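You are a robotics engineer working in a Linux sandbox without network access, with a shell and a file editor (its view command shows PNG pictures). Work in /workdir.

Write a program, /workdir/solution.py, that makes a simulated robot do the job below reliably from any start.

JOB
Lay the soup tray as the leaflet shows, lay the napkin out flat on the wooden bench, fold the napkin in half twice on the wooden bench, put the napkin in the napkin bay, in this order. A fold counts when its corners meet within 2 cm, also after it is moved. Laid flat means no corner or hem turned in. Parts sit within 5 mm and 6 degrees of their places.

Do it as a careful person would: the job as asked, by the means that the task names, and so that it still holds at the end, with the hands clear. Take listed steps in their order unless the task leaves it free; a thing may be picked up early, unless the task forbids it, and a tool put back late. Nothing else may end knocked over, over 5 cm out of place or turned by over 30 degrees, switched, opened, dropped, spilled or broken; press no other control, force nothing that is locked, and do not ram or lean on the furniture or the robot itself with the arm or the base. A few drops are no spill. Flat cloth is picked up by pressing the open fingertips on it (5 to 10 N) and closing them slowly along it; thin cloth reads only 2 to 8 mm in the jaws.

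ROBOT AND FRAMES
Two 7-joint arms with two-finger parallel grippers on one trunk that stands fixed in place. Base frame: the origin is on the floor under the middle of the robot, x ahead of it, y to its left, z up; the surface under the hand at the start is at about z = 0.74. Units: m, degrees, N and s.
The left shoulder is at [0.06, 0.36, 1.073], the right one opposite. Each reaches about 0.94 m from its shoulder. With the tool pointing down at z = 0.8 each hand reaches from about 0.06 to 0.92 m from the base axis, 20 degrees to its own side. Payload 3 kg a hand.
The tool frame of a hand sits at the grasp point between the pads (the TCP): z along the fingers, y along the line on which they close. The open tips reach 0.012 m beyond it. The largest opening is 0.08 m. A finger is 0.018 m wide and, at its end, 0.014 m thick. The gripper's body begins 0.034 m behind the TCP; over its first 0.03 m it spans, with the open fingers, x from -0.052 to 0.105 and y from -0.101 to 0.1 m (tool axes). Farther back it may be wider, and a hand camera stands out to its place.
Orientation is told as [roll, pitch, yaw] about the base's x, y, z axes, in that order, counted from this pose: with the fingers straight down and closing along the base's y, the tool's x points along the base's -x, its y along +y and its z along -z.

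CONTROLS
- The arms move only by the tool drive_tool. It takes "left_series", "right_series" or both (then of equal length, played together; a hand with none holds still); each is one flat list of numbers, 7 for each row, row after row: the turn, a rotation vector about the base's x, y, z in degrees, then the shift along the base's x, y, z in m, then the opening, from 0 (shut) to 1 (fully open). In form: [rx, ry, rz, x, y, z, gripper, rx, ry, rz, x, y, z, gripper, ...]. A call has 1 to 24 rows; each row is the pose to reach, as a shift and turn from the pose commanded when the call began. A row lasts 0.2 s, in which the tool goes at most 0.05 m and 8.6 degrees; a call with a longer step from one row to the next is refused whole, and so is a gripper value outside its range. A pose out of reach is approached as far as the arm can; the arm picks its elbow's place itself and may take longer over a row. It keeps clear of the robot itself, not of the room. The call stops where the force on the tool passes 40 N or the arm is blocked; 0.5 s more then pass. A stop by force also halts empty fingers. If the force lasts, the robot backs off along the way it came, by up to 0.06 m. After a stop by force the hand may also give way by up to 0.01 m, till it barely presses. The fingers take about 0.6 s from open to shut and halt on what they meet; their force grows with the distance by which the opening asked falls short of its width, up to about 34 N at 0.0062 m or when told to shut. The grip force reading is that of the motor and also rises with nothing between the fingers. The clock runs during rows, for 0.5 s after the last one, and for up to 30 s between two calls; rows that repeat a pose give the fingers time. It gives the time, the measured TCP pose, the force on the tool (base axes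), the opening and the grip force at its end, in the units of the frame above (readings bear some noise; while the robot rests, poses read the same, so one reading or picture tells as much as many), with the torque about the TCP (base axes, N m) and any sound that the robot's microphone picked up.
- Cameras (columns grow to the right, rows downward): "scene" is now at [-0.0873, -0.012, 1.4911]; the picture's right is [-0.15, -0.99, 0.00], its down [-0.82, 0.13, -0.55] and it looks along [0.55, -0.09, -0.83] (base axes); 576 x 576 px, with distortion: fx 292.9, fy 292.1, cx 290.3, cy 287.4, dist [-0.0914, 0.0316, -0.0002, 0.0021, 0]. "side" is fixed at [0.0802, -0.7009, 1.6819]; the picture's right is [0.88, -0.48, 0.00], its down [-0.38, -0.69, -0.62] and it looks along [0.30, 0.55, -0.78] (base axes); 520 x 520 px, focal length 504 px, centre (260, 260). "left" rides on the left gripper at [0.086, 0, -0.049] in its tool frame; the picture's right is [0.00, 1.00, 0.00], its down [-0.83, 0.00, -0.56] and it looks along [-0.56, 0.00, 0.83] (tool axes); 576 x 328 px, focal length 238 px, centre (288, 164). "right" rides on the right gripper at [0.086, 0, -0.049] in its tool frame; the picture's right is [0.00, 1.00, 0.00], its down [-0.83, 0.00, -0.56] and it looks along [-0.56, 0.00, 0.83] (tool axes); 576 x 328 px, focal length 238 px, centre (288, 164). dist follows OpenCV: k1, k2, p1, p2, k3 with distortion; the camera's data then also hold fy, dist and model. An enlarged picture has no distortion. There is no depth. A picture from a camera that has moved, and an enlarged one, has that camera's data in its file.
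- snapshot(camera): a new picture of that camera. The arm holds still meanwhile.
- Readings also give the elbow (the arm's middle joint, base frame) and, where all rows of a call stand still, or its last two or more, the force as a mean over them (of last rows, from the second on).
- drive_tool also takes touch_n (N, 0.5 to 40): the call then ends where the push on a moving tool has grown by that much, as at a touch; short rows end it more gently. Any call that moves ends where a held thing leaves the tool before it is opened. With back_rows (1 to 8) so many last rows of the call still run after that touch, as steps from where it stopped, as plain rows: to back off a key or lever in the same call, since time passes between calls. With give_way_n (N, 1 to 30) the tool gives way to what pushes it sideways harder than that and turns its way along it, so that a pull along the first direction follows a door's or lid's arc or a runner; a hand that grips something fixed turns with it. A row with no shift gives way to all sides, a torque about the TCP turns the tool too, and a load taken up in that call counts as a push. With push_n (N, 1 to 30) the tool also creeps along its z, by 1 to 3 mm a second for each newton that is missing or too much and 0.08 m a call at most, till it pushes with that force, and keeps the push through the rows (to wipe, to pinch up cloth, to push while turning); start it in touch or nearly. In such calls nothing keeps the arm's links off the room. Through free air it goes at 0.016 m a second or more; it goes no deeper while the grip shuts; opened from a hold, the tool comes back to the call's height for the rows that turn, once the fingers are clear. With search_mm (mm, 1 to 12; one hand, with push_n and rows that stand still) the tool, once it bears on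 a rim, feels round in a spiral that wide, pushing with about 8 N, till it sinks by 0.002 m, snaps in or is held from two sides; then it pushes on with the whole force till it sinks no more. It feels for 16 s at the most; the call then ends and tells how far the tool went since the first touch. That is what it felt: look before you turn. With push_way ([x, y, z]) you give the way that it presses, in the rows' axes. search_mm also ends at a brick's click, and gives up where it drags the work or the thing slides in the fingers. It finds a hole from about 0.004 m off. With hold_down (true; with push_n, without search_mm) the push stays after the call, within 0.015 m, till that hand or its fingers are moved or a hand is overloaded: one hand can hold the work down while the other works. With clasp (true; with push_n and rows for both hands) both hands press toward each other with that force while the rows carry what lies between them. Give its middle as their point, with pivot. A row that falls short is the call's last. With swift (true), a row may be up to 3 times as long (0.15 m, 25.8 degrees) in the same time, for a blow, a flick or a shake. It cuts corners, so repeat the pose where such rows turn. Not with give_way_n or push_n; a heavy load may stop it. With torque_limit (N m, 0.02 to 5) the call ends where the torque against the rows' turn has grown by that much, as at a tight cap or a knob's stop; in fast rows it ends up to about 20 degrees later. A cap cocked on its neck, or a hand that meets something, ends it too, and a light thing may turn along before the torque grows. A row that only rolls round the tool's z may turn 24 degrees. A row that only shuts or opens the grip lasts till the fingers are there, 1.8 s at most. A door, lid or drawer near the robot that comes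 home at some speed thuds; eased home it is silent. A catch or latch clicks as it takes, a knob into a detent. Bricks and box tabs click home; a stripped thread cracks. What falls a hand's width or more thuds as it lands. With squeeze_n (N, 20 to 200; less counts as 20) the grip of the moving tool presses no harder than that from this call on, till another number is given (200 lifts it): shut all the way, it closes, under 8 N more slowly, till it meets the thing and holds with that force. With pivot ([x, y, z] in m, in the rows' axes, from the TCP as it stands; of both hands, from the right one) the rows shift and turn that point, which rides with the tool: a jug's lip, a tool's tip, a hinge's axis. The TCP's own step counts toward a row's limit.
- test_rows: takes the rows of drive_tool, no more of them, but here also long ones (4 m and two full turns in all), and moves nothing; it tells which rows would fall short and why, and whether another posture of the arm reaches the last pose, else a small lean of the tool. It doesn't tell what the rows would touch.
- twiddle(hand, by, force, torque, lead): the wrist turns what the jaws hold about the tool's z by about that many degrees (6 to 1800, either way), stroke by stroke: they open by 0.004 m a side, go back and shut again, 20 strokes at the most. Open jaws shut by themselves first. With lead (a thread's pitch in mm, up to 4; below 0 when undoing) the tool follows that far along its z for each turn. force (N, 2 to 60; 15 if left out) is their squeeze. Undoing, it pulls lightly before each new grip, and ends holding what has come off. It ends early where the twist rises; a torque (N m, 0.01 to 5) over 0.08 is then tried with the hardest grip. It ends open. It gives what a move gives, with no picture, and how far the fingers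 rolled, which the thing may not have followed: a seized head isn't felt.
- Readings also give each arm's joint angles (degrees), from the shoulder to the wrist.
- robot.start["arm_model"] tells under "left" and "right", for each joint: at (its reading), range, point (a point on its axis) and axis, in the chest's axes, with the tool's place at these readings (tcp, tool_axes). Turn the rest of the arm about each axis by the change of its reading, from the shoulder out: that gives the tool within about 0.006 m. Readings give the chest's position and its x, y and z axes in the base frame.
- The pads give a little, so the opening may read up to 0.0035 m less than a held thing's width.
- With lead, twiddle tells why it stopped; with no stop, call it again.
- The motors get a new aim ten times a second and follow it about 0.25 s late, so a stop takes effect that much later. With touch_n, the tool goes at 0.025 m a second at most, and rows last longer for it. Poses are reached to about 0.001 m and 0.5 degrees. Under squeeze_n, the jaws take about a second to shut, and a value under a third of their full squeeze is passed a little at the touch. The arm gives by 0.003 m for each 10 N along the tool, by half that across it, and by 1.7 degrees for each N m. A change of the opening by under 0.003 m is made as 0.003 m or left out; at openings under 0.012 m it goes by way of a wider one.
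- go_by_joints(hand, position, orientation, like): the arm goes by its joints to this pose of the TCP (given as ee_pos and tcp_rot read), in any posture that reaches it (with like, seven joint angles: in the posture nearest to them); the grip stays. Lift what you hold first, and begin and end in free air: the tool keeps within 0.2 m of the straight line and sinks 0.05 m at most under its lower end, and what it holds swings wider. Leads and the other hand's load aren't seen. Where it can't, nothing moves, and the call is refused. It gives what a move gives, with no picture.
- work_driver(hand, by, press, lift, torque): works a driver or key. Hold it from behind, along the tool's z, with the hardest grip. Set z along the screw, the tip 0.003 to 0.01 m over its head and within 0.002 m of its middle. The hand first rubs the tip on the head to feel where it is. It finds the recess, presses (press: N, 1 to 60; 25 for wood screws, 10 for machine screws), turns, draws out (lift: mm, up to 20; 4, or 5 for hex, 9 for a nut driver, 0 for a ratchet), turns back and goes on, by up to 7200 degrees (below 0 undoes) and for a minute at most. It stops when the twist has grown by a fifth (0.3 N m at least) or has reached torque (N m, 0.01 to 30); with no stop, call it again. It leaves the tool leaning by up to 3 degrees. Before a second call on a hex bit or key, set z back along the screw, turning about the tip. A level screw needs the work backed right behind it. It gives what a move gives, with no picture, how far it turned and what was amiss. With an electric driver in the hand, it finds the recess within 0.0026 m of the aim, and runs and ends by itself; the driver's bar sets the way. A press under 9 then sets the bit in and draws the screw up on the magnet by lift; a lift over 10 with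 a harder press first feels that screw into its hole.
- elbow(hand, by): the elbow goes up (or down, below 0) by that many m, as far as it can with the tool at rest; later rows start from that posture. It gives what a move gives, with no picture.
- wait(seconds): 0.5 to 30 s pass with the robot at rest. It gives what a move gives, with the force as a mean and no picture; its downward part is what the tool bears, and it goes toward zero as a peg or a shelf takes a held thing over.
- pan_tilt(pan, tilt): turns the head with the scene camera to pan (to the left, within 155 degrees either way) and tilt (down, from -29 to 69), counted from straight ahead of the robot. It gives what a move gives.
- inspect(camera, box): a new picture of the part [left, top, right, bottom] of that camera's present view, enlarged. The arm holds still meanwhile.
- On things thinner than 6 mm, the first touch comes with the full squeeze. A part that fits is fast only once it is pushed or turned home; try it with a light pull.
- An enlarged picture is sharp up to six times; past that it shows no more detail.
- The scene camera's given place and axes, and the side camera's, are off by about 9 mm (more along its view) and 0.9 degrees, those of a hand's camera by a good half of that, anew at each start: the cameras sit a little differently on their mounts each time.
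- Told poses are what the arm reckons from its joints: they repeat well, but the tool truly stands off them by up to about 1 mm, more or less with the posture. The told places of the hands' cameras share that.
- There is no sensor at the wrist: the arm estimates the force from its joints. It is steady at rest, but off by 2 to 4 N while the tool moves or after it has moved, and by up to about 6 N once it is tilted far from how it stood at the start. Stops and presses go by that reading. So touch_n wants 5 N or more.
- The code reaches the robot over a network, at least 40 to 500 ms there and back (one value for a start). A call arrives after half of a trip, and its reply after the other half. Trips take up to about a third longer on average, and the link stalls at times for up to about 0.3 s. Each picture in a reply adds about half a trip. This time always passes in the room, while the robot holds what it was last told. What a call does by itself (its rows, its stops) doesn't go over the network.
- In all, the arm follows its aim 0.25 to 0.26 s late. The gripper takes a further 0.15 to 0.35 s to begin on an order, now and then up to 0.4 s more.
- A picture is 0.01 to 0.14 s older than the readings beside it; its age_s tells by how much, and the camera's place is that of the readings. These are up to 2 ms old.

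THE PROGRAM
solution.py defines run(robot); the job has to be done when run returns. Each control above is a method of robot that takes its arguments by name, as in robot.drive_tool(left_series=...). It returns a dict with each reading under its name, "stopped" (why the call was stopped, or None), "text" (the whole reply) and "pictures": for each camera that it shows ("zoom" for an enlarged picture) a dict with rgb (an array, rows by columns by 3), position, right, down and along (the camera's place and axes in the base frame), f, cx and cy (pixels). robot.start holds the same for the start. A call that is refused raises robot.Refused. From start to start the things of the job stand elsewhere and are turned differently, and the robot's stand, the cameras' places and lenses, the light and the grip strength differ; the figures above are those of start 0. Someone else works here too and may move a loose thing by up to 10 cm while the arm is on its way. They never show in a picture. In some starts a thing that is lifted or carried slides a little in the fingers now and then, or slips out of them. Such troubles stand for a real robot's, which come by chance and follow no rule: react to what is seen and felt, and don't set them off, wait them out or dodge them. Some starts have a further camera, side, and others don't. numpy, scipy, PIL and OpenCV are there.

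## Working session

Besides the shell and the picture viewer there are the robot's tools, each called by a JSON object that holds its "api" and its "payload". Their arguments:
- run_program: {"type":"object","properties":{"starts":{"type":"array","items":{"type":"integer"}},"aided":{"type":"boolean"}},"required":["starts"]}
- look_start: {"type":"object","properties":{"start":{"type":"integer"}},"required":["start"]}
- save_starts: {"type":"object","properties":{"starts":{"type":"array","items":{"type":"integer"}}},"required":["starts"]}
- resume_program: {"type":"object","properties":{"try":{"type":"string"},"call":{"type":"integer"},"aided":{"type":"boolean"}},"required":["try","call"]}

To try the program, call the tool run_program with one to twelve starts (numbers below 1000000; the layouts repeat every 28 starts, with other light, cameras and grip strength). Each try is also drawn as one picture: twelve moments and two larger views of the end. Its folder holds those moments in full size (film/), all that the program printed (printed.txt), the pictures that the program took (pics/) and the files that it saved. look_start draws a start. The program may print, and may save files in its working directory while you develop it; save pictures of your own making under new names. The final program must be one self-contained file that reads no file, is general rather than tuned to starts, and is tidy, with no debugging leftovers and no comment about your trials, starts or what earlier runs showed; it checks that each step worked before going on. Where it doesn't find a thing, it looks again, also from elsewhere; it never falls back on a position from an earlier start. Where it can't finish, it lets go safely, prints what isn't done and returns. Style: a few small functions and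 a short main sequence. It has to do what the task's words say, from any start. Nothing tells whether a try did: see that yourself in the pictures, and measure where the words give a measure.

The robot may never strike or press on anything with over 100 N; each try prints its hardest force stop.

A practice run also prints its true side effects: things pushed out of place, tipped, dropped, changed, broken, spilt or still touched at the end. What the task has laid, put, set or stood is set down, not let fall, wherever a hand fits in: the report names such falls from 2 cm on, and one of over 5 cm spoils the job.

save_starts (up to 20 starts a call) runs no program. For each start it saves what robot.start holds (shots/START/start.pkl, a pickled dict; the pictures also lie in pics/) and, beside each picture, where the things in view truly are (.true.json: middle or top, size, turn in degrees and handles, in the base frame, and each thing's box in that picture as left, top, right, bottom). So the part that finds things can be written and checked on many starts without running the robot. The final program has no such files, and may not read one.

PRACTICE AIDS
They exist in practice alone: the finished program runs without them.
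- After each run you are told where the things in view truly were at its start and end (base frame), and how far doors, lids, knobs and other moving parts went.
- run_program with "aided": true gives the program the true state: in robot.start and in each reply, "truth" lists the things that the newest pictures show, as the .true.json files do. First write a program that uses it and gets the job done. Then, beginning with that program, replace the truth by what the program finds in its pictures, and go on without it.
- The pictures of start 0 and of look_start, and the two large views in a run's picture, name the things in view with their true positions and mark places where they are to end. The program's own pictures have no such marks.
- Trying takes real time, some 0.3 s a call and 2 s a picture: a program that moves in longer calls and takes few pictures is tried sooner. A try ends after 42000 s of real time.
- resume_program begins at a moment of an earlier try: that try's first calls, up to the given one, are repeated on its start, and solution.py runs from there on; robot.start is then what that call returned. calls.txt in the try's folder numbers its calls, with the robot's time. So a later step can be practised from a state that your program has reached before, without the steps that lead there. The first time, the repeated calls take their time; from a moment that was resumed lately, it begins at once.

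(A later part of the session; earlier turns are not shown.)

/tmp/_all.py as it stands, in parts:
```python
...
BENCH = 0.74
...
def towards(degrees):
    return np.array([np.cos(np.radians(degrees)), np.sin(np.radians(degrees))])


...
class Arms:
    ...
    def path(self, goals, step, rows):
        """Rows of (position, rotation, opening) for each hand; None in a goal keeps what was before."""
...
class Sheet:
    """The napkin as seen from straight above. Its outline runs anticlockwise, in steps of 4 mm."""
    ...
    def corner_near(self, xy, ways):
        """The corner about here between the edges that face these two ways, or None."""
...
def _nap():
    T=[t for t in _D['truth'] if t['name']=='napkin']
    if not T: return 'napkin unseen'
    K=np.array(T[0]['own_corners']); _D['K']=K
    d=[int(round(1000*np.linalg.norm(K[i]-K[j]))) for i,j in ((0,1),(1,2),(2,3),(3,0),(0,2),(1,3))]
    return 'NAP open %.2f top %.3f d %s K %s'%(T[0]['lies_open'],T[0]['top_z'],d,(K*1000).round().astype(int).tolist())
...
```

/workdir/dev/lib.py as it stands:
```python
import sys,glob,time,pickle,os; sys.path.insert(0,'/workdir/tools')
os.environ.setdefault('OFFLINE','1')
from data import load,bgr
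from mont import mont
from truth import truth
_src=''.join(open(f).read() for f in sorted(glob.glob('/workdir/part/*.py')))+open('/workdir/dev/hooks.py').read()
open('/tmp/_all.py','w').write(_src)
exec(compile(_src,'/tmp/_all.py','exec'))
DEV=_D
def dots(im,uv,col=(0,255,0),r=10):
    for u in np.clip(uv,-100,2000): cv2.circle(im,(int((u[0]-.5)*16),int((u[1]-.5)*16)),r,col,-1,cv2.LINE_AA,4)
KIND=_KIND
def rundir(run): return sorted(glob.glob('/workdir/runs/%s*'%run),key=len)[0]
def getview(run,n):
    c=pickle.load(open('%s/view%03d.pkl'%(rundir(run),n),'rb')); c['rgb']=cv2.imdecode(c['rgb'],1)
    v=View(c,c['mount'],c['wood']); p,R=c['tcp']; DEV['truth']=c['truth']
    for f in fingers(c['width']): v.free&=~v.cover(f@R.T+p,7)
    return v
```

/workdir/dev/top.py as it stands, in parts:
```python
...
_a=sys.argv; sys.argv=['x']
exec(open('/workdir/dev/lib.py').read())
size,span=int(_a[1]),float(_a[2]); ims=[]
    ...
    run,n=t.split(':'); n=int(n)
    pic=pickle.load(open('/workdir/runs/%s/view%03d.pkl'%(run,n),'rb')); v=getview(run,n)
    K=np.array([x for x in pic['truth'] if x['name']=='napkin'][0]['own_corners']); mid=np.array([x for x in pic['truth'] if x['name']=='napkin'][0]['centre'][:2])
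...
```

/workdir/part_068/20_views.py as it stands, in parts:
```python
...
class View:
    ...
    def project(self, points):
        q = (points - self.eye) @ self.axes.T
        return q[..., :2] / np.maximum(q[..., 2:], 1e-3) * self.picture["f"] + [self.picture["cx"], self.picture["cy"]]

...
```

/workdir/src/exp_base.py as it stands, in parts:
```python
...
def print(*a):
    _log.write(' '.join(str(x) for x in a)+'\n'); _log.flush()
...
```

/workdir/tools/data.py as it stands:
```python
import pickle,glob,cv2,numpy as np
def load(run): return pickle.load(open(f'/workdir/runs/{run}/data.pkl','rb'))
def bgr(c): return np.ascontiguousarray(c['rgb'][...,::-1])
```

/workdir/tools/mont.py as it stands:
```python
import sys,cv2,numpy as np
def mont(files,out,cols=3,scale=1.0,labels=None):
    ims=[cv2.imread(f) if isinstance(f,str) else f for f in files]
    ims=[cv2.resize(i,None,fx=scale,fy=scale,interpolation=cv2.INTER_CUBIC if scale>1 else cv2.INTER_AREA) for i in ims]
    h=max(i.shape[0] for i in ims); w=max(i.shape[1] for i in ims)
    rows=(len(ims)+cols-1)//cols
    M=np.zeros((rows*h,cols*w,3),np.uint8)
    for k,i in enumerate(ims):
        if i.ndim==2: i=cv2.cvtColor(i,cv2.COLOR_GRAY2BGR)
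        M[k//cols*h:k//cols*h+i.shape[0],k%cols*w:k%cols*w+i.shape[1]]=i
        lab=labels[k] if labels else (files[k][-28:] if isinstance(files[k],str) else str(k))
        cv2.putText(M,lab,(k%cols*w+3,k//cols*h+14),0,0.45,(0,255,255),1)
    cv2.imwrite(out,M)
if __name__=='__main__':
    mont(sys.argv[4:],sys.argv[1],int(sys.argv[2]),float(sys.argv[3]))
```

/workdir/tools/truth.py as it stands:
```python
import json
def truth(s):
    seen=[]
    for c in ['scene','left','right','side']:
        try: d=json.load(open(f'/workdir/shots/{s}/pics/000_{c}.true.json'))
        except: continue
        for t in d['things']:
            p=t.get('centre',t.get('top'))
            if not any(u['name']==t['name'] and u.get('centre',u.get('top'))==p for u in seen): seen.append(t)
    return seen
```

View /workdir/view/a.png

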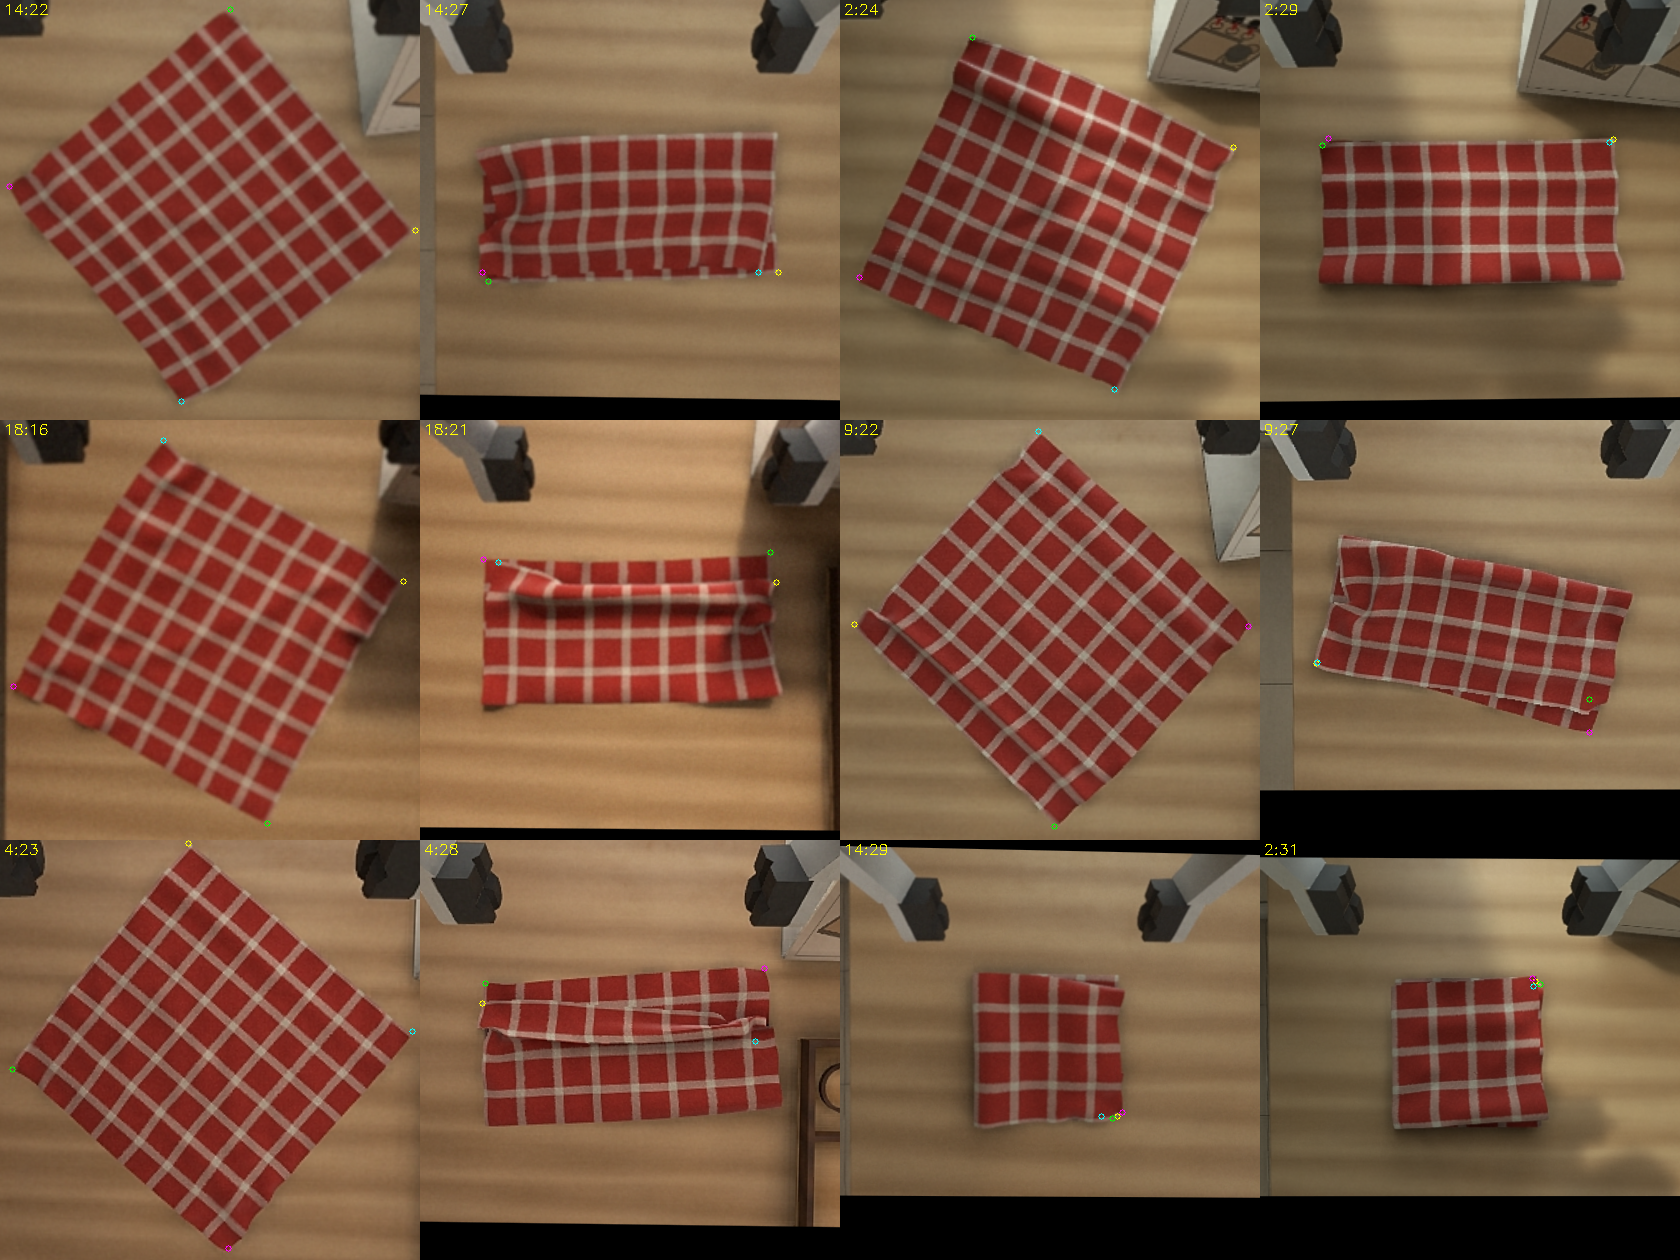

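```bash
cd /workdir && cat > dev/t22.py <<'E'
import sys,re
_a=sys.argv; sys.argv=['x']
exec(open('/workdir/dev/lib.py').read())
ims=[]
for t in _a[1:]:
    run,n=t.split(':'); n=int(n)
    pic=pickle.load(open('/workdir/runs/%s/view%03d.pkl'%(run,n),'rb')); v=getview(run,n)
    K=np.array([x for x in pic['truth'] if x['name']=='napkin'][0]['own_corners'])
    im=np.ascontiguousarray(v.picture['rgb'][...,::-1])
    for j,k in enumerate(K):
        u=v.project(k[None])[0]
        if abs(u).max()<2000: cv2.circle(im,(int(u[0]),int(u[1])),4,(0,255,255),1)
    cv2.putText(im,t.split('start')[1]+' '+pic['hand'],(3,14),0,0.5,(0,255,255)); ims.append(im); print(t,pic['hand'],np.r_[np.degrees(pic['mount'][:3]),1000*pic['mount'][3:]].round(1))
cv2.imwrite('/workdir/view/a.png',np.vstack([np.hstack(ims[i:i+2]) for i in range(0,len(ims),2)]))
E
cat part/20_views.py | sed -n 1,75p; python dev/t22.py 072_start14:23 072_start14:24 072_start18:17 072_start18:18 072_start14:25 072_start14:26
```

```text
# ---------------------------------------------------------------- pictures

class View:
    """A picture and its camera; mount is the camera's offset (turn, shift) in its own axes.

    tint holds log(red / green) and log(green / blue) less those of the bench's wood, light the log brightness.
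    """

    def __init__(self, picture, mount=np.zeros(6), wood=(0.22, 0.35)):
        self.picture = picture
        self.rgb = picture["rgb"].astype(np.float32)
        self.smooth = cv2.GaussianBlur(self.rgb, (0, 0), 0.7)
        self.told = Rot.from_matrix([picture[k] for k in ("right", "down", "along")]).as_matrix()
        self.free = np.ones(self.rgb.shape[:2], np.uint8)
        logs = np.log(cv2.GaussianBlur(self.rgb, (0, 0), 1.0) + 6)
        self.tint = logs[..., :2] - logs[..., 1:] - wood
        self.light = logs.mean(2) - np.percentile(logs.mean(2), 70)
        self.remount(mount)

    def remount(self, mount):
        self.eye = self.picture["position"] + mount[3:] @ self.told
        self.axes = Rot.from_rotvec(-mount[:3]).as_matrix() @ self.told

    def project(self, points):
        q = (points - self.eye) @ self.axes.T
        return q[..., :2] / np.maximum(q[..., 2:], 1e-3) * self.picture["f"] + [self.picture["cx"], self.picture["cy"]]

    def sample(self, image, pixels):
        """The image's values at these pixels, zero outside the picture."""
        flat = (pixels - 0.5).astype(np.float32).reshape(-1, pixels.shape[-2] if pixels.ndim > 2 else 1, 2)
        return cv2.remap(image, flat, None, cv2.INTER_LINEAR).reshape(pixels.shape[:-1] + image.shape[2:])

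    def sees(self, points):
        return self.sample(self.free, self.project(points)) > 0

    def cover(self, points, grow=0):
        """The pixels within the points' hull, grown by so many pixels."""
        mask = np.zeros_like(self.free)
        points = points[(points - self.eye) @ self.axes[2] > 0.015]
        if len(points):
            hull = cv2.convexHull(np.int32(np.clip(self.project(points), -4000, 4000)))
            cv2.fillConvexPoly(mask, hull, 1)
            if grow:
                cv2.polylines(mask, [hull], True, 1, 2 * grow)
        return mask

    def without(self, pieces):
        """The same view with these pieces masked out."""
        view = copy.copy(self)
        for piece in pieces:
            view.free = view.free & ~self.cover(piece.skin(), 2)
        return view

    def scale(self, points):
        """Pixels for each metre at these points."""
        return self.picture["f"] / np.maximum((points - self.eye) @ self.axes[2], 0.02)


class Edges:
    """Where a model's edges show in a view, sought along their normals within reach (m)."""

    def __init__(self, view, points, tangents, outward, reach, contrast):
        pixels = view.project(points)
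        along = unit(view.project(points + 1e-4 * tangents) - pixels)
        normal = along[:, ::-1] * [1, -1]
        normal *= np.sign(((view.project(points + 1e-4 * outward) - pixels) * normal).sum(1) + 1e-12)[:, None]
        span = max(1.5, reach * np.median(view.scale(points)))
        steps = np.linspace(-span, span, 2 * int(min(3 * span, 24)) + 1)
        line = pixels[:, None] + steps[:, None] * normal[:, None]
        gap = max(0.8, span / 12) * normal[:, None]
        step = contrast(view.sample(view.smooth, line - gap), view.sample(view.smooth, line + gap))
        best = np.clip((step * (1 - 0.4 * (steps / span) ** 2)).argmax(1), 1, len(steps) - 2)
        before, peak, after = (step[np.arange(len(best)), best + k] for k in (-1, 0, 1))
072_start14:23 left [ 0.3  0.2  0.6  2.6 -1.  -5.9]
072_start14:24 right [ 0.1  0.3  0.4 -0.5  1.2  0.6]
072_start18:17 left [  0.6   0.1   0.5   9.   -0.3 -14.1]
072_start18:18 right [-0.2 -0.4  0.2 -3.4 -1.2 10.7]
072_start14:25 left [ 0.3  0.2  0.6  2.6 -1.  -5.9]
072_start14:26 right [ 0.1  0.3  0.4 -0.5  1.2  0.6]
```

View /workdir/view/a.png

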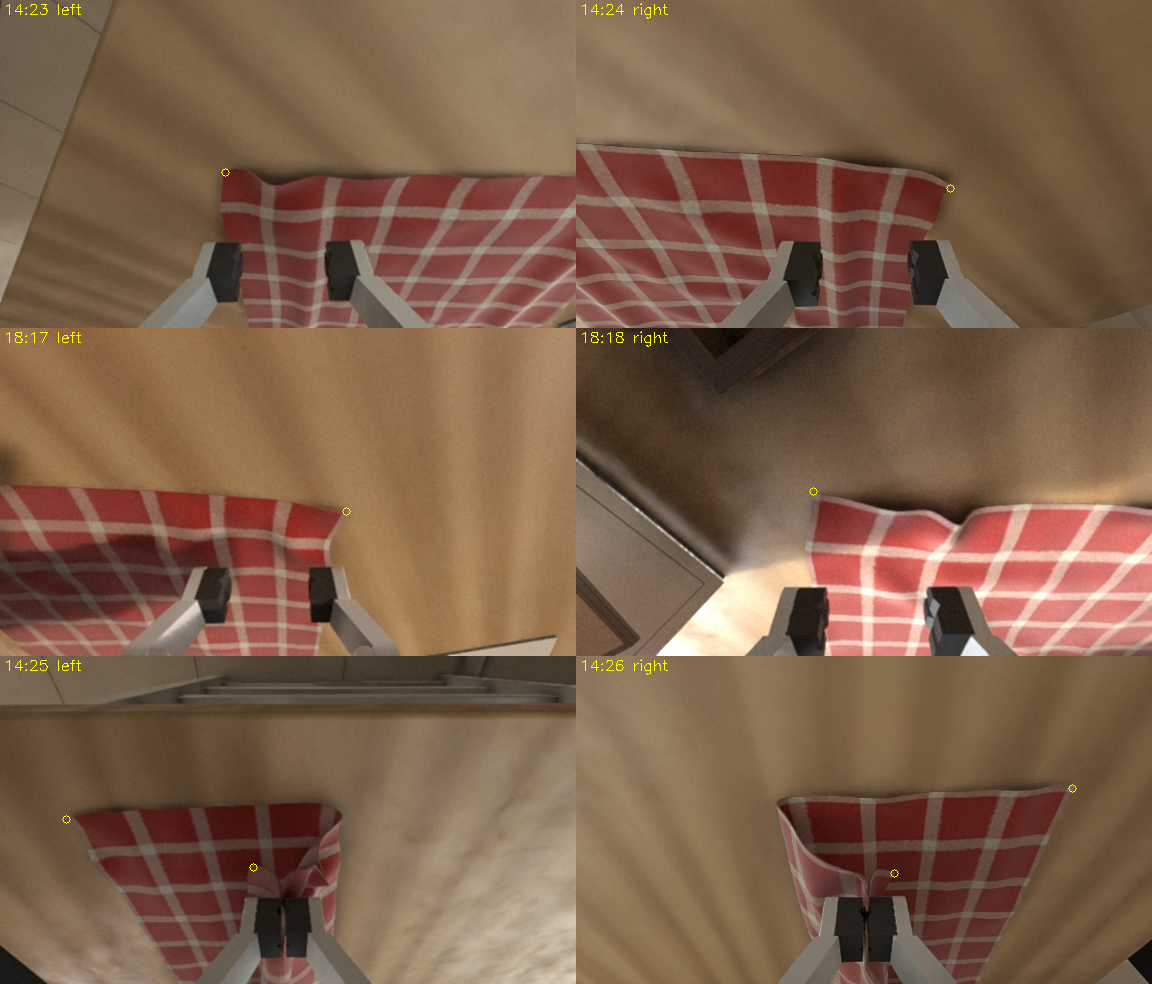

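```bash
cd /workdir && cat > dev/t23.py <<'E'
import sys,re
_a=sys.argv; sys.argv=['x']
exec(open('/workdir/dev/lib.py').read())
def new(self,xy,ways,r):
    axes = towards(np.array(ways)).T
    near = (self.outline - xy) @ axes.T
    near = near[abs(near).max(1) < 0.08]
    tip = near[near.sum(1).argmax()]
    return xy+near[np.linalg.norm(near-tip,axis=1)<r].max(0)@axes
E=[]
for d in sorted(glob.glob('/workdir/runs/07*')+glob.glob('/workdir/runs/068*')):
    if not os.path.exists(d+'/log.txt'): continue
    L=open(d+'/log.txt').read().splitlines(); run=d.split('/')[-1]; k=0
    for i,l in enumerate(L):
        if l.startswith('fold 1'): fl=re.findall(r'\] (\S+) (\S+) ',l); k=0
        if l.startswith('  corners'):
            line,side=map(float,fl[k]); k+=1
            for x,sg in zip([x for x in L[:i] if x.startswith('  view')][-2:],(0,180)):
                n=int(x.split()[1]); pic=pickle.load(open('%s/view%03d.pkl'%(d,n),'rb')); v=getview(run,n)
                K=np.array([x for x in pic['truth'] if x['name']=='napkin'][0]['own_corners']); K=K[K[:,2]<.765]
                c=K[np.linalg.norm(K[:,:2]-pic['tcp'][0][:2],axis=1).argmin()]; ways=(line+90*side,line+sg); A=towards(np.array(ways)).T
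                sh=Sheet(v,c[:2],BENCH+.001); o=sh.corner_near(c[:2],ways)
                e=[((p-c[:2])@A.T*1000) for p in (o,new(sh,c[:2],ways,.009),new(sh,c[:2],ways,.014))]
                print(run,n,k,'z%d'%(1000*c[2]-740),*[x.round(0) for x in e]); E.append(e)
print(np.mean(E,0).round(1),np.std(E,0).round(1))
E
python dev/t23.py
```

```text
068_start12 20 1 z1 [-4. -3.] [-1. -1.] [-1. -1.]
068_start12 21 1 z1 [ 2. -5.] [ 0. -1.] [ 1. -1.]
068_start12 22 2 z3 [4. 0.] [ 3. -1.] [ 4. -0.]
068_start12 23 2 z1 [-0. -5.] [-1. -5.] [-0. -5.]
068_start15 27 1 z1 [ 2. -6.] [ 1. -2.] [ 1. -2.]
068_start15 28 1 z1 [ 2. -2.] [ 2. -1.] [ 3. -1.]
068_start15 29 2 z1 [21. -0.] [19.  2.] [19.  2.]
068_start15 30 2 z10 [ 2. -2.] [ 9. -5.] [ 9. -4.]
072_start14 23 1 z1 [ 6. -7.] [2. 1.] [3. 1.]
072_start14 24 1 z7 [-2.  6.] [0. 3.] [0. 4.]
072_start14 25 2 z5 [-1.  2.] [-0.  0.] [-0.  1.]
072_start14 26 2 z1 [-0. -2.] [-1.  1.] [-1.  1.]
072_start18 17 1 z3 [-9.  4.] [-1. -1.] [-1.  0.]
072_start18 18 1 z1 [ 7. -8.] [ 2. -3.] [ 3. -3.]
072_start18 19 2 z1 [ 0. -3.] [-0. -3.] [ 0. -3.]
072_start18 20 2 z1 [-1. -0.] [-0. -0.] [-0. -0.]
072_start2 25 1 z11 [ 5. -3.] [ 4. -0.] [5. 1.]
072_start2 26 1 z5 [ 1. -6.] [ 1. -5.] [ 1. -5.]
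072_start2 27 2 z1 [1. 0.] [-0.  1.] [0. 1.]
072_start2 28 2 z2 [0. 1.] [1. 0.] [1. 1.]
072_start4 24 1 z2 [ 1. -1.] [ 1. -1.] [ 1. -1.]
072_start4 25 1 z2 [-3.  1.] [-1.  1.] [-1.  1.]
072_start4 26 2 z4 [0. 0.] [ 2. -1.] [2. 0.]
072_start4 27 2 z1 [7. 2.] [2. 2.] [3. 2.]
072_start9 23 1 z2 [ 2. -6.] [ 2. -3.] [ 2. -3.]
072_start9 24 1 z1 [-3. -2.] [-2. -0.] [-2. -0.]
072_start9 25 2 z6 [  7. -10.] [ 5. -4.] [ 6. -4.]
072_start9 26 2 z1 [-2.  1.] [-0.  0.] [-0.  1.]
[[ 1.6 -1.8]
 [ 1.7 -0.9]
 [ 2.  -0.6]] [[5.2 3.7]
 [4.1 2.1]
 [4.1 2.3]]
```

```bash
cd /workdir && ls part dev tools && wc -l part/* && cat part/70_napkin.py
```

```text
dev:
cl.py
cloth_run.py
exp
hooks.py
labelled.pkl
lib.py
mock.py
mounts.pkl
plan.py
plan2.py
prof.py
res.sh
room.py
sheets.py
sv.py
sv2.py
t1.py
t10.py
t11.py
t12.py
t13.py
t14.py
t15.py
t16.py
t17.py
t18.py
t19.py
t2.py
t20.py
t21.py
t22.py
t23.py
t3.py
t4.py
t5.py
t6.py
t7.py
t8.py
t9.py
tips.pkl
top.py
trayfit.py
traymeasure.py
trayx.npy

part:
10_basics.py
20_views.py
25_arms.py
30_tray.py
40_ware.py
45_find.py
50_bench.py
60_laying.py
70_napkin.py
80_holding.py
82_spreading.py
85_folding.py
90_main.py

tools:
data.py
ed.py
lg.sh
mont.py
seq.py
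show.sh
sum.sh
truth.py
   68 part/10_basics.py
   98 part/20_views.py
  164 part/25_arms.py
  126 part/30_tray.py
   93 part/40_ware.py
  150 part/45_find.py
  232 part/50_bench.py
  215 part/60_laying.py
  102 part/70_napkin.py
  219 part/80_holding.py
  174 part/82_spreading.py
  174 part/85_folding.py
   15 part/90_main.py
 1830 total


# ---------------------------------------------------------------- seeing the napkin

SIDE, PIXEL = 0.30, 0.001


class Sheet:
    """The napkin as seen from straight above. Its outline runs anticlockwise, in steps of 4 mm."""

    def __init__(self, view, middle, z):
        self.view, self.corner = view, np.asarray(middle[:2]) - 0.4
        tint, free = (ground(view, image, z, self.corner, (800, 800), PIXEL) for image in (view.tint, view.free))
        self.white = ramp(tint[..., 0], 0.8, 0.2).astype(np.float32)
        red = cv2.morphologyEx(np.uint8((tint[..., 0] > 0.4) & (tint[..., 1] < 0.05)) & free, cv2.MORPH_OPEN, np.ones((3, 3)))
        cloth = (tint[..., 0] - 2 * tint[..., 1] > 0.36) & cv2.dilate(red, disc(0.014)) & free
        cloth = cv2.morphologyEx(cloth, cv2.MORPH_CLOSE, disc(0.014))
        rim = max(cv2.findContours(cloth, cv2.RETR_EXTERNAL, cv2.CHAIN_APPROX_NONE)[0], key=cv2.contourArea, default=np.zeros((1, 1, 2), int))
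        self.mask = cv2.fillPoly(np.zeros_like(cloth), [rim], 1)
        self.share = self.mask.sum() * (PIXEL / SIDE) ** 2
        self.whole = not (cv2.dilate(self.mask, disc(0.008)) > free).any()
        rim = gaussian_filter1d(self.corner + PIXEL * rim[:, 0, ::-1], 2.5, axis=0, mode="wrap")
        run = np.r_[0, np.cumsum(np.linalg.norm(np.diff(rim, axis=0), axis=1))]
        self.outline = np.array([np.interp(np.arange(0, run[-1] + 1e-6, 0.004), run, rim[:, k]) for k in (0, 1)]).T
        self.inward = unit(np.roll(self.outline, -2, 0) - np.roll(self.outline, 2, 0))[:, ::-1] * [-1, 1]
        self.middle = (self.outline.min(0) + self.outline.max(0)) / 2

    def sample(self, image, xy):
        return map_coordinates(image, np.moveaxis((xy - self.corner) / PIXEL, -1, 0), order=1)

    def hems(self):
        """How much each place of the outline is a hem: red at first, with a white line running along behind."""
        depths = np.arange(0.008, 0.043, 0.002)
        inward = unit(gaussian_filter1d(self.inward, 2, axis=0, mode="wrap"))
        across = self.sample(self.white * self.mask, self.outline[:, None] + depths[:, None] * inward[:, None])
        across = uniform_filter1d(across, 10, axis=0, mode="wrap")
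        return ramp(across[:, depths > 0.024].max(1) - across[:, depths < 0.021].max(1), 0.2, 0.5)

    def grain(self):
        """How much each place of the outline runs along the lines of the pattern."""
        dx, dy = np.gradient(cv2.GaussianBlur(self.white, (0, 0), 2)) * cv2.erode(self.mask, disc(0.012))
        size, bearing = np.hypot(dx, dy), 4 * np.arctan2(dy, dx)
        total, cos, sin = (self.sample(cv2.GaussianBlur(size * part, (0, 0), 12), self.outline + 0.02 * self.inward)
                           for part in (1, np.cos(bearing), np.sin(bearing)))
        bearing = 4 * np.arctan2(*gaussian_filter1d(self.inward, 3, axis=0, mode="wrap").T[::-1])
        return ramp((cos * np.cos(bearing) + sin * np.sin(bearing)) / (total + 1e-6), 0.1, 0.5)

    def tips(self):
        """The square corners of the outline that look like the napkin's own: {place in the outline: point}."""
        outline, depths, tips = self.outline, np.arange(0.006, 0.058, 0.002), {}
        lines = [np.exp(-((depths - margin) / 0.005) ** 2) for margin in np.arange(0.024, 0.043, 0.003)]
        jut = ((np.roll(outline, 8, 0) / 2 + np.roll(outline, -8, 0) / 2 - outline) * self.inward).sum(1)
        for k in np.flatnonzero((jut > 0.012) & (jut == maximum_filter1d(jut, 11, mode="wrap"))):
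            ahead, behind = (outline[(k + way * np.array([3, 7, 12])) % len(outline)] for way in (1, -1))
            a, b = unit(ahead[2] - ahead[0]), unit(behind[2] - behind[0])
            if 55 < angle(a, b) < 125:
                point = ahead[1] + a * np.linalg.solve(np.c_[a, -b], behind[1] - ahead[1])[0]
                white = self.sample(self.white * self.mask, point + depths[:, None, None] * a + depths[:, None] * b)
                if max(np.corrcoef(white.ravel(), np.maximum.outer(p, q).ravel())[0, 1] for p in lines for q in lines) > 0.62:
                    tips[k] = point
        return tips

    def corner_near(self, xy, ways):
        """The corner about here between the edges that face these two ways, or None."""
        axes = towards(np.array(ways)).T
        near = (self.outline - xy) @ axes.T
        near = near[abs(near).max(1) < 0.08]
        tip = near[near.sum(1).argmax()] if len(near) else np.zeros(2)
        edges = [near[(abs(near[:, 1 - k] - tip[1 - k] + 0.024) < 0.016) & (near[:, k] > tip[k] - 0.018), k] for k in (0, 1)]
        return xy + [np.median(edge) for edge in edges] @ axes if min(map(len, edges)) > 3 and abs(tip).max() < 0.05 else None

    def corners(self, line):
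        """The corners of the quadrangle that fits the outline, anticlockwise; the first side runs about along line."""
        slope = -cv2.minAreaRect(np.float32(self.outline * [1000, -1000]))[2]
        slope += 90 * round((line - slope) / 90)
        lines = []
        for a in slope + np.arange(0, 360, 90):
            along, depth = (self.outline @ np.array([towards(a), towards(a + 90)]).T).T
            along, depth = ramp(along, along.min(), along.max()), ramp(depth, depth.min(), depth.max())
            side = self.outline[(abs(along - 0.5) < 0.36) & (depth < 0.4)]
            dx, dy, x, y = cv2.fitLine(np.float32(side * 1000), cv2.DIST_HUBER, 2, 0.01, 0.01)[:, 0]
            lines.append(np.cross([x / 1000, y / 1000, 1], [dx, dy, 0]))
        crossings = np.cross(np.roll(lines, 1, axis=0), lines)
        return crossings[:, :2] / crossings[:, 2:]


def look_at_napkin(bench, xy, span=0.42):
    """The napkin as the left camera shows it from above, sought from this place on."""
    for place in (xy, (0.75, bench.left - 0.2), (0.45, bench.left - 0.22), bench.tray, (0.8, bench.left - 0.25)):
        for _ in range(3):
            slant = np.clip((place[0] - 0.55) * 120, 0, 30)
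            view = bench.view("left", np.add(place[:2], (0.1 * span, 0)), span, 0, slant)
            sheet = Sheet(view.without(bench.pieces), place, FLOOR if bench.is_on_tray(place) else BENCH + 0.001)
            note_sheet(sheet)  # DEV
            if sheet.share < 0.06:
                break
            if sheet.whole and distance(sheet.middle, place) < 0.12:
                return sheet
            place, span = sheet.middle, span + 0.03
        else:
            return sheet
    raise Unfinished("the napkin was not found")
```

```bash
cd /workdir && cat part/80_holding.py
```

```text
# ---------------------------------------------------------------- handling the napkin

# The fingers gather a pleat that is PLEAT wide, FOOT from the hem and INSET from the corner.
PLEAT, FOOT, INSET, PUSH = 0.036, 0.020, 0.011, 9
DROP = SIDE - PLEAT - FOOT
HANG = DROP + 0.035
STANDBY = (np.array([0.38, -0.18, 1.03]), tool(60))
KNOB = dict(back=0, apart=0, aim=0.004)  # DEV


def fingertips(xy, z, rotation, way=0, tilt=0):
    """The pose with the fingertips z above this place of the bench and the hand leant by tilt towards way."""
    rotation = turn(at(towards(way + 90), 0), tilt) @ rotation
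    return at(xy, BENCH + z) - 0.012 * rotation[:, 2], rotation


class Hold:
    """Both hands at a hem, half a span from its middle. line runs from right to left hand, way out over the hem."""

    def __init__(self, middle, line, side, half):
        self.middle, self.line, self.side, self.half, self.way = np.asarray(middle), line, side, half, line + 90 * side
        self.ends = dict(zip(HANDS, middle + half * np.outer([1, -1], towards(line))))

    @classmethod
    def between(cls, a, b, inset=0.0):
        """The hold on the hem from a to b that has the cloth on its left."""
        line = (heading(b - a) + 22) % 180 - 22
        return cls((a + b) / 2, line, -np.sign(towards(line) @ (b - a)), distance(a, b) / 2 - inset)

    def to(self, middle, line):
        return Hold(middle, line, self.side, self.half)

    def wider(self, by):
        return Hold(self.middle, self.line, self.side, self.half + by)

    def corners(self):
        return dict(zip(HANDS, self.middle + (self.half + INSET) * np.outer([1, -1], towards(self.line))))

    def poses(self, out=0.0, z=0.0, tilt=0, opening=0.0):
        """The inner fingers behind the pleat, or so far out from there. The hands lean apart for room and reach."""
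        poses = {}
        for hand, outward in zip(HANDS, (self.line, self.line + 180)):
            xy = self.ends[hand] + (out + opening / 2 - PLEAT - FOOT) * towards(self.way)
            lean = max(15 * ramp(self.half, 0.11, 0.06), 20 * ramp(distance(xy, SHOULDER[hand]), 0.765, 0.83))
            pose = fingertips(xy - 0.009 * min(lean / 10, 1) * towards(outward), z + 0.009 * np.sin(np.radians(lean)),
                              tool(outward + 180, -lean), self.way, tilt)
            poses[hand] = eased(hand, *pose) if z > 0.05 else pose
        return poses

    def __str__(self):  # DEV
        return _fmt((self.middle, float(self.line), int(self.side), self.half))  # DEV


def effort(relief, poses):
    """The cost of pressing in these poses: by room, by reach, and by how cramped it is near the left shoulder."""
    cost = 0
    for hand, (position, rotation) in poses.items():
        strained, near = strain(hand, position, rotation), min(distance(position - s * rotation[:, 2], SHOULDER["left"]) for s in (0, 0.207))
        cost += relief.crowding(hand_points(PLEAT) @ rotation.T + position) + 1.5 * strained ** 2 + 40 * max(strained - 0.9, 0)
        cost += 150 * max(0.445 - near, 0) if hand == "left" else 150 * max(0.34 - near, 0)
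    return cost


def crossing(hold, out=0.0):
    """The cost of the right arm's coming near the left one, with the hands so far out from this hold."""
    x, y = hold.middle + (out - PLEAT - FOOT) * towards(hold.way)
    excess = [(y - 0.26 - 0.0042 * hold.line) / 0.025, (x - 0.56 - 0.006 * hold.line) / 0.03, (20 - hold.line) / 20, (hold.line - 120) / 20]
    return np.sum(np.maximum(excess, 0) ** 2)


def hold_effort(relief, hold):
    return effort(relief, hold.poses(z=0.008, opening=PLEAT)) + crossing(hold)


def hang_effort(hold, out):
    """The cost of holding the napkin up so far out from this hold."""
    stretched = max(stretch(hand, *pose) for hand, pose in hold.poses(out, HANG).items())
    return 40 * max(stretched - 0.75, 0) + crossing(hold, out) / 2


def is_free(bench, relief, points, margin):
    """Whether all these places are on the bare bench."""
    on_bench = (points[:, 0] > bench.front + margin) & (points[:, 1] < bench.left - margin)
    return on_bench.all() and relief.grown[(-1, *cells(points))].max() < BENCH + 0.005


def survey(bench):
    """The places where the napkin can be spread: for each, {way: (cost, hold)} for the hems that face these ways."""
    relief, squares = bench.relief(), []
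    points = box((-0.155, -0.155, 0), (0.155, 0.155, 0), 0.03)
    for x, y, slope in itertools.product(np.arange(0.18, 0.4, 0.025), np.arange(0.18, 0.46, 0.025), range(0, 90, 10)):
        middle = np.array([bench.front + x, bench.left - y])
        if is_free(bench, relief, on_tray([*middle, slope], points), 0.015):
            holds = {way: Hold.between(*(middle + SIDE / 2 ** 0.5 * towards(way + a) for a in (-45, 45)), INSET)
                     for way in range(slope, 360, 90)}
            squares.append({way: (hold_effort(relief, hold), hold) for way, hold in holds.items()})
    require(squares, "there is no room on the bench for the napkin")
    return squares


def holding(arms):
    return [hand for hand in HANDS if 0.0006 < arms.width(hand) < 0.012 and arms.opening[hand] == 0]


def hover(bench, poses, opening):
    """Bring the hands to these poses from above, one after the other and each in its natural posture."""
    arms, middle = bench.arms, np.mean([position for position, _ in poses.values()], axis=0)
    for hand, (position, rotation) in poses.items():
        above = eased(hand, at(position + 0.05 * unit(position - middle), BENCH + 0.17), rotation)
        bench.travel(hand, *above, opening)
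        arms.repose(hand, *above)
    lower = {hand: (at(position, max(position[2], BENCH + 0.06)), rotation) for hand, (position, rotation) in poses.items()}
    require(not arms.go(lower, poses, hold=1), "the hands cannot get to the napkin")


def press(arms, hands):
    """Let the fingertips sink from just above the cloth till they bear on it."""
    for rows, push in ((5, 7), (3, PUSH), (3, PUSH), (3, PUSH), (3, PUSH)):
        before = [arms.pose(hand)[0][2] for hand in hands]
        require(not arms.go({hand: () for hand in hands}, rows=rows, push_n=push), "the fingers met something hard")
        if push == PUSH and all(z - arms.pose(hand)[0][2] < 0.0015 or arms.state[hand + "_contact_force"][2] > 7 for z, hand in zip(before, hands)):
            return


def work_fingers(arms, hands, opening, outward):
    """Open or close the fingers slowly while they press; with outward, only the finger on that side moves."""
    goal = {hand: (arms.pose(hand)[0] + at((opening - arms.opening[hand]) / 2 * outward, 0), None, opening) for hand in hands}
    arms.go(goal, rows=10, hold=2 * (opening > 0.012), push_n=PUSH)


def pinch(arms, hands, outward):
    """Press the open fingertips on the cloth, close them slowly along it and grip what they have gathered."""
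    press(arms, hands)
    work_fingers(arms, hands, 0.008, outward)
    arms.go({hand: (arms.pose(hand)[0] + 0.001 * UP, None, 0.0) for hand in hands}, hold=2)
    if any(arms.state[hand + "_grip_force"] < 15 for hand in hands):
        arms.go({hand: (arms.pose(hand)[0] + 0.002 * UP,) for hand in hands}, hold=3)
    note_cloth(arms, "pinched")  # DEV
    arms.misses = 0 if holding(arms) == list(hands) else arms.misses + 1
    if arms.misses and len(hands) == 2:
        press(arms, hands)
        work_fingers(arms, hands, PLEAT, outward)
    require(not arms.misses, "the fingers missed the napkin")


def withdraw(bench):
    """Set down any cloth that is still held, open the fingers, and take the hands up and the right one away."""
    arms, relief, held = bench.arms, bench.relief(), holding(bench.arms)
    if held:
        poses = {hand: arms.pose(hand) for hand in held}
        drop = -max(relief.rise(hand_points(PLEAT) @ r.T + p)[1] for p, r in poses.values()) - 0.006
        arms.go({hand: (position - max(drop, 0) * UP,) for hand, (position, _) in poses.items()}, step=0.03)
        arms.go({hand: (None, None, 0.03) for hand in held}, rows=3)
    low = {hand: arms.pose(hand) for hand in HANDS if arms.pose(hand)[0][2] < BENCH + 0.12}
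    if low:
        arms.go(*({hand: (at(position, BENCH + heights[hand]) - 0.02 * rotation[:, 2],) for hand, (position, rotation) in low.items()}
                  for heights in ({"left": 0.08, "right": 0.08}, {"left": 0.17, "right": 0.11})), rows=2)
    if arms.pose("right")[0][1] > STANDBY[0][1] + 0.02:
        bench.travel("right", *STANDBY)


def aim_at_corners(bench, hold):
    """The hold on the two corners that the hands' cameras show about at those of this one."""
    corners = [Sheet(bench.look(hand), xy, BENCH + 0.001).corner_near(xy, (hold.way, heading(xy - hold.middle)))
               for hand, xy in hold.corners().items()]
    note_corners(hold, corners)  # DEV
    require(all(corner is not None for corner in corners), "the napkin's corners are not where they should be")
    return Hold((corners[0] + corners[1]) / 2, heading(corners[0] - corners[1]), hold.side, distance(*corners) / 2 - INSET)


def take(arms, hold):
    """Pinch up a pleat behind the hem with both hands; after a miss, with more weight on one finger or the other."""
    tilt = (0, 0.7, -0.7)[arms.misses % 3]
    require(not arms.go(hold.poses(z=0.012, tilt=tilt, opening=PLEAT), hold=1), "the hands cannot get to the napkin")
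    pinch(arms, HANDS, towards(hold.way))


def carry(arms, hold, end, out):
    """Turn the hem till the arms do not cross, lift the napkin till it hangs free, and bring it so far out from this end."""
    way = [hold.poses(z=0.04)]
    if hold.line < 45:
        pivot = hold.ends["right"] + 0.3 * (end.middle - hold.middle)
        way += [hold.to(pivot + hold.half * towards(line), line).poses(z=0.08) for line in np.linspace(hold.line, 50, 4)[1:]]
        hold = hold.to(pivot + hold.half * towards(50), 50)
    start, goal = hold.middle - 0.06 * towards(hold.way), end.middle + out * towards(end.way)
    shares = np.linspace(0, 1, int(max(abs(end.line - hold.line) / 15, distance(start, goal) / 0.08)) + 2)
    way += [end.to(start + s * (goal - start), hold.line + s * (end.line - hold.line)).poses(z=HANG) for s in shares]
    stopped = arms.go(*way, step=0.04, hold=1) and arms.go(way[-1], step=0.04)
    note_cloth(arms, "hang")  # DEV
    if stopped or holding(arms) != list(HANDS):
        arms.go(way[-len(shares)], step=0.04)
        raise Unfinished("the napkin could not be carried")


def draw_taut(arms, end, out):
    """Move the hands apart till the hem between them is taut. Returns the hold with that span."""
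    def span(poses):
        return distance(*(position for position, _ in poses))

    wide = end.wider(min(0.03, SIDE / 2 - INSET + 0.008 - end.half))
    arms.go(wide.poses(out, HANG), step=0.0015, touch_n=5)
    note("taut", end.half, (span(map(arms.pose, HANDS)) - span(end.poses(out, HANG).values())) / 2, arms.state["stopped"] is not None)  # DEV
    return wide.wider((span(map(arms.pose, HANDS)) - span(wide.poses(out, HANG).values())) / 2 - 0.001)


def set_down(arms, end, back=0.0):
    """Set the held hem down with its foot outwards, and draw the pleat flat again with the outer fingers."""
    way = [(-0.008, 0.032, -20), (0, 0.022, -20), (0, 0.011, -20), (0, 0.007, 0)]
    if back:
        way = [(-0.008, 0.04, -25), (-0.008, 0.03, -25), (-0.008 - back, 0.012, -20), (-0.008 - back, 0.005, 0), (0, 0.005, 0)]
    stopped = arms.go(*(end.poses(*step) for step in way), step=0.02, hold=1)
    note_snap(arms, "low")  # DEV
    require(not stopped and holding(arms) == list(HANDS), "the napkin could not be set down")
    press(arms, HANDS)
    note_snap(arms, "down", end)  # DEV
    work_fingers(arms, HANDS, PLEAT + 0.002, towards(end.way))
    note_snap(arms, "opened", end)  # DEV
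```

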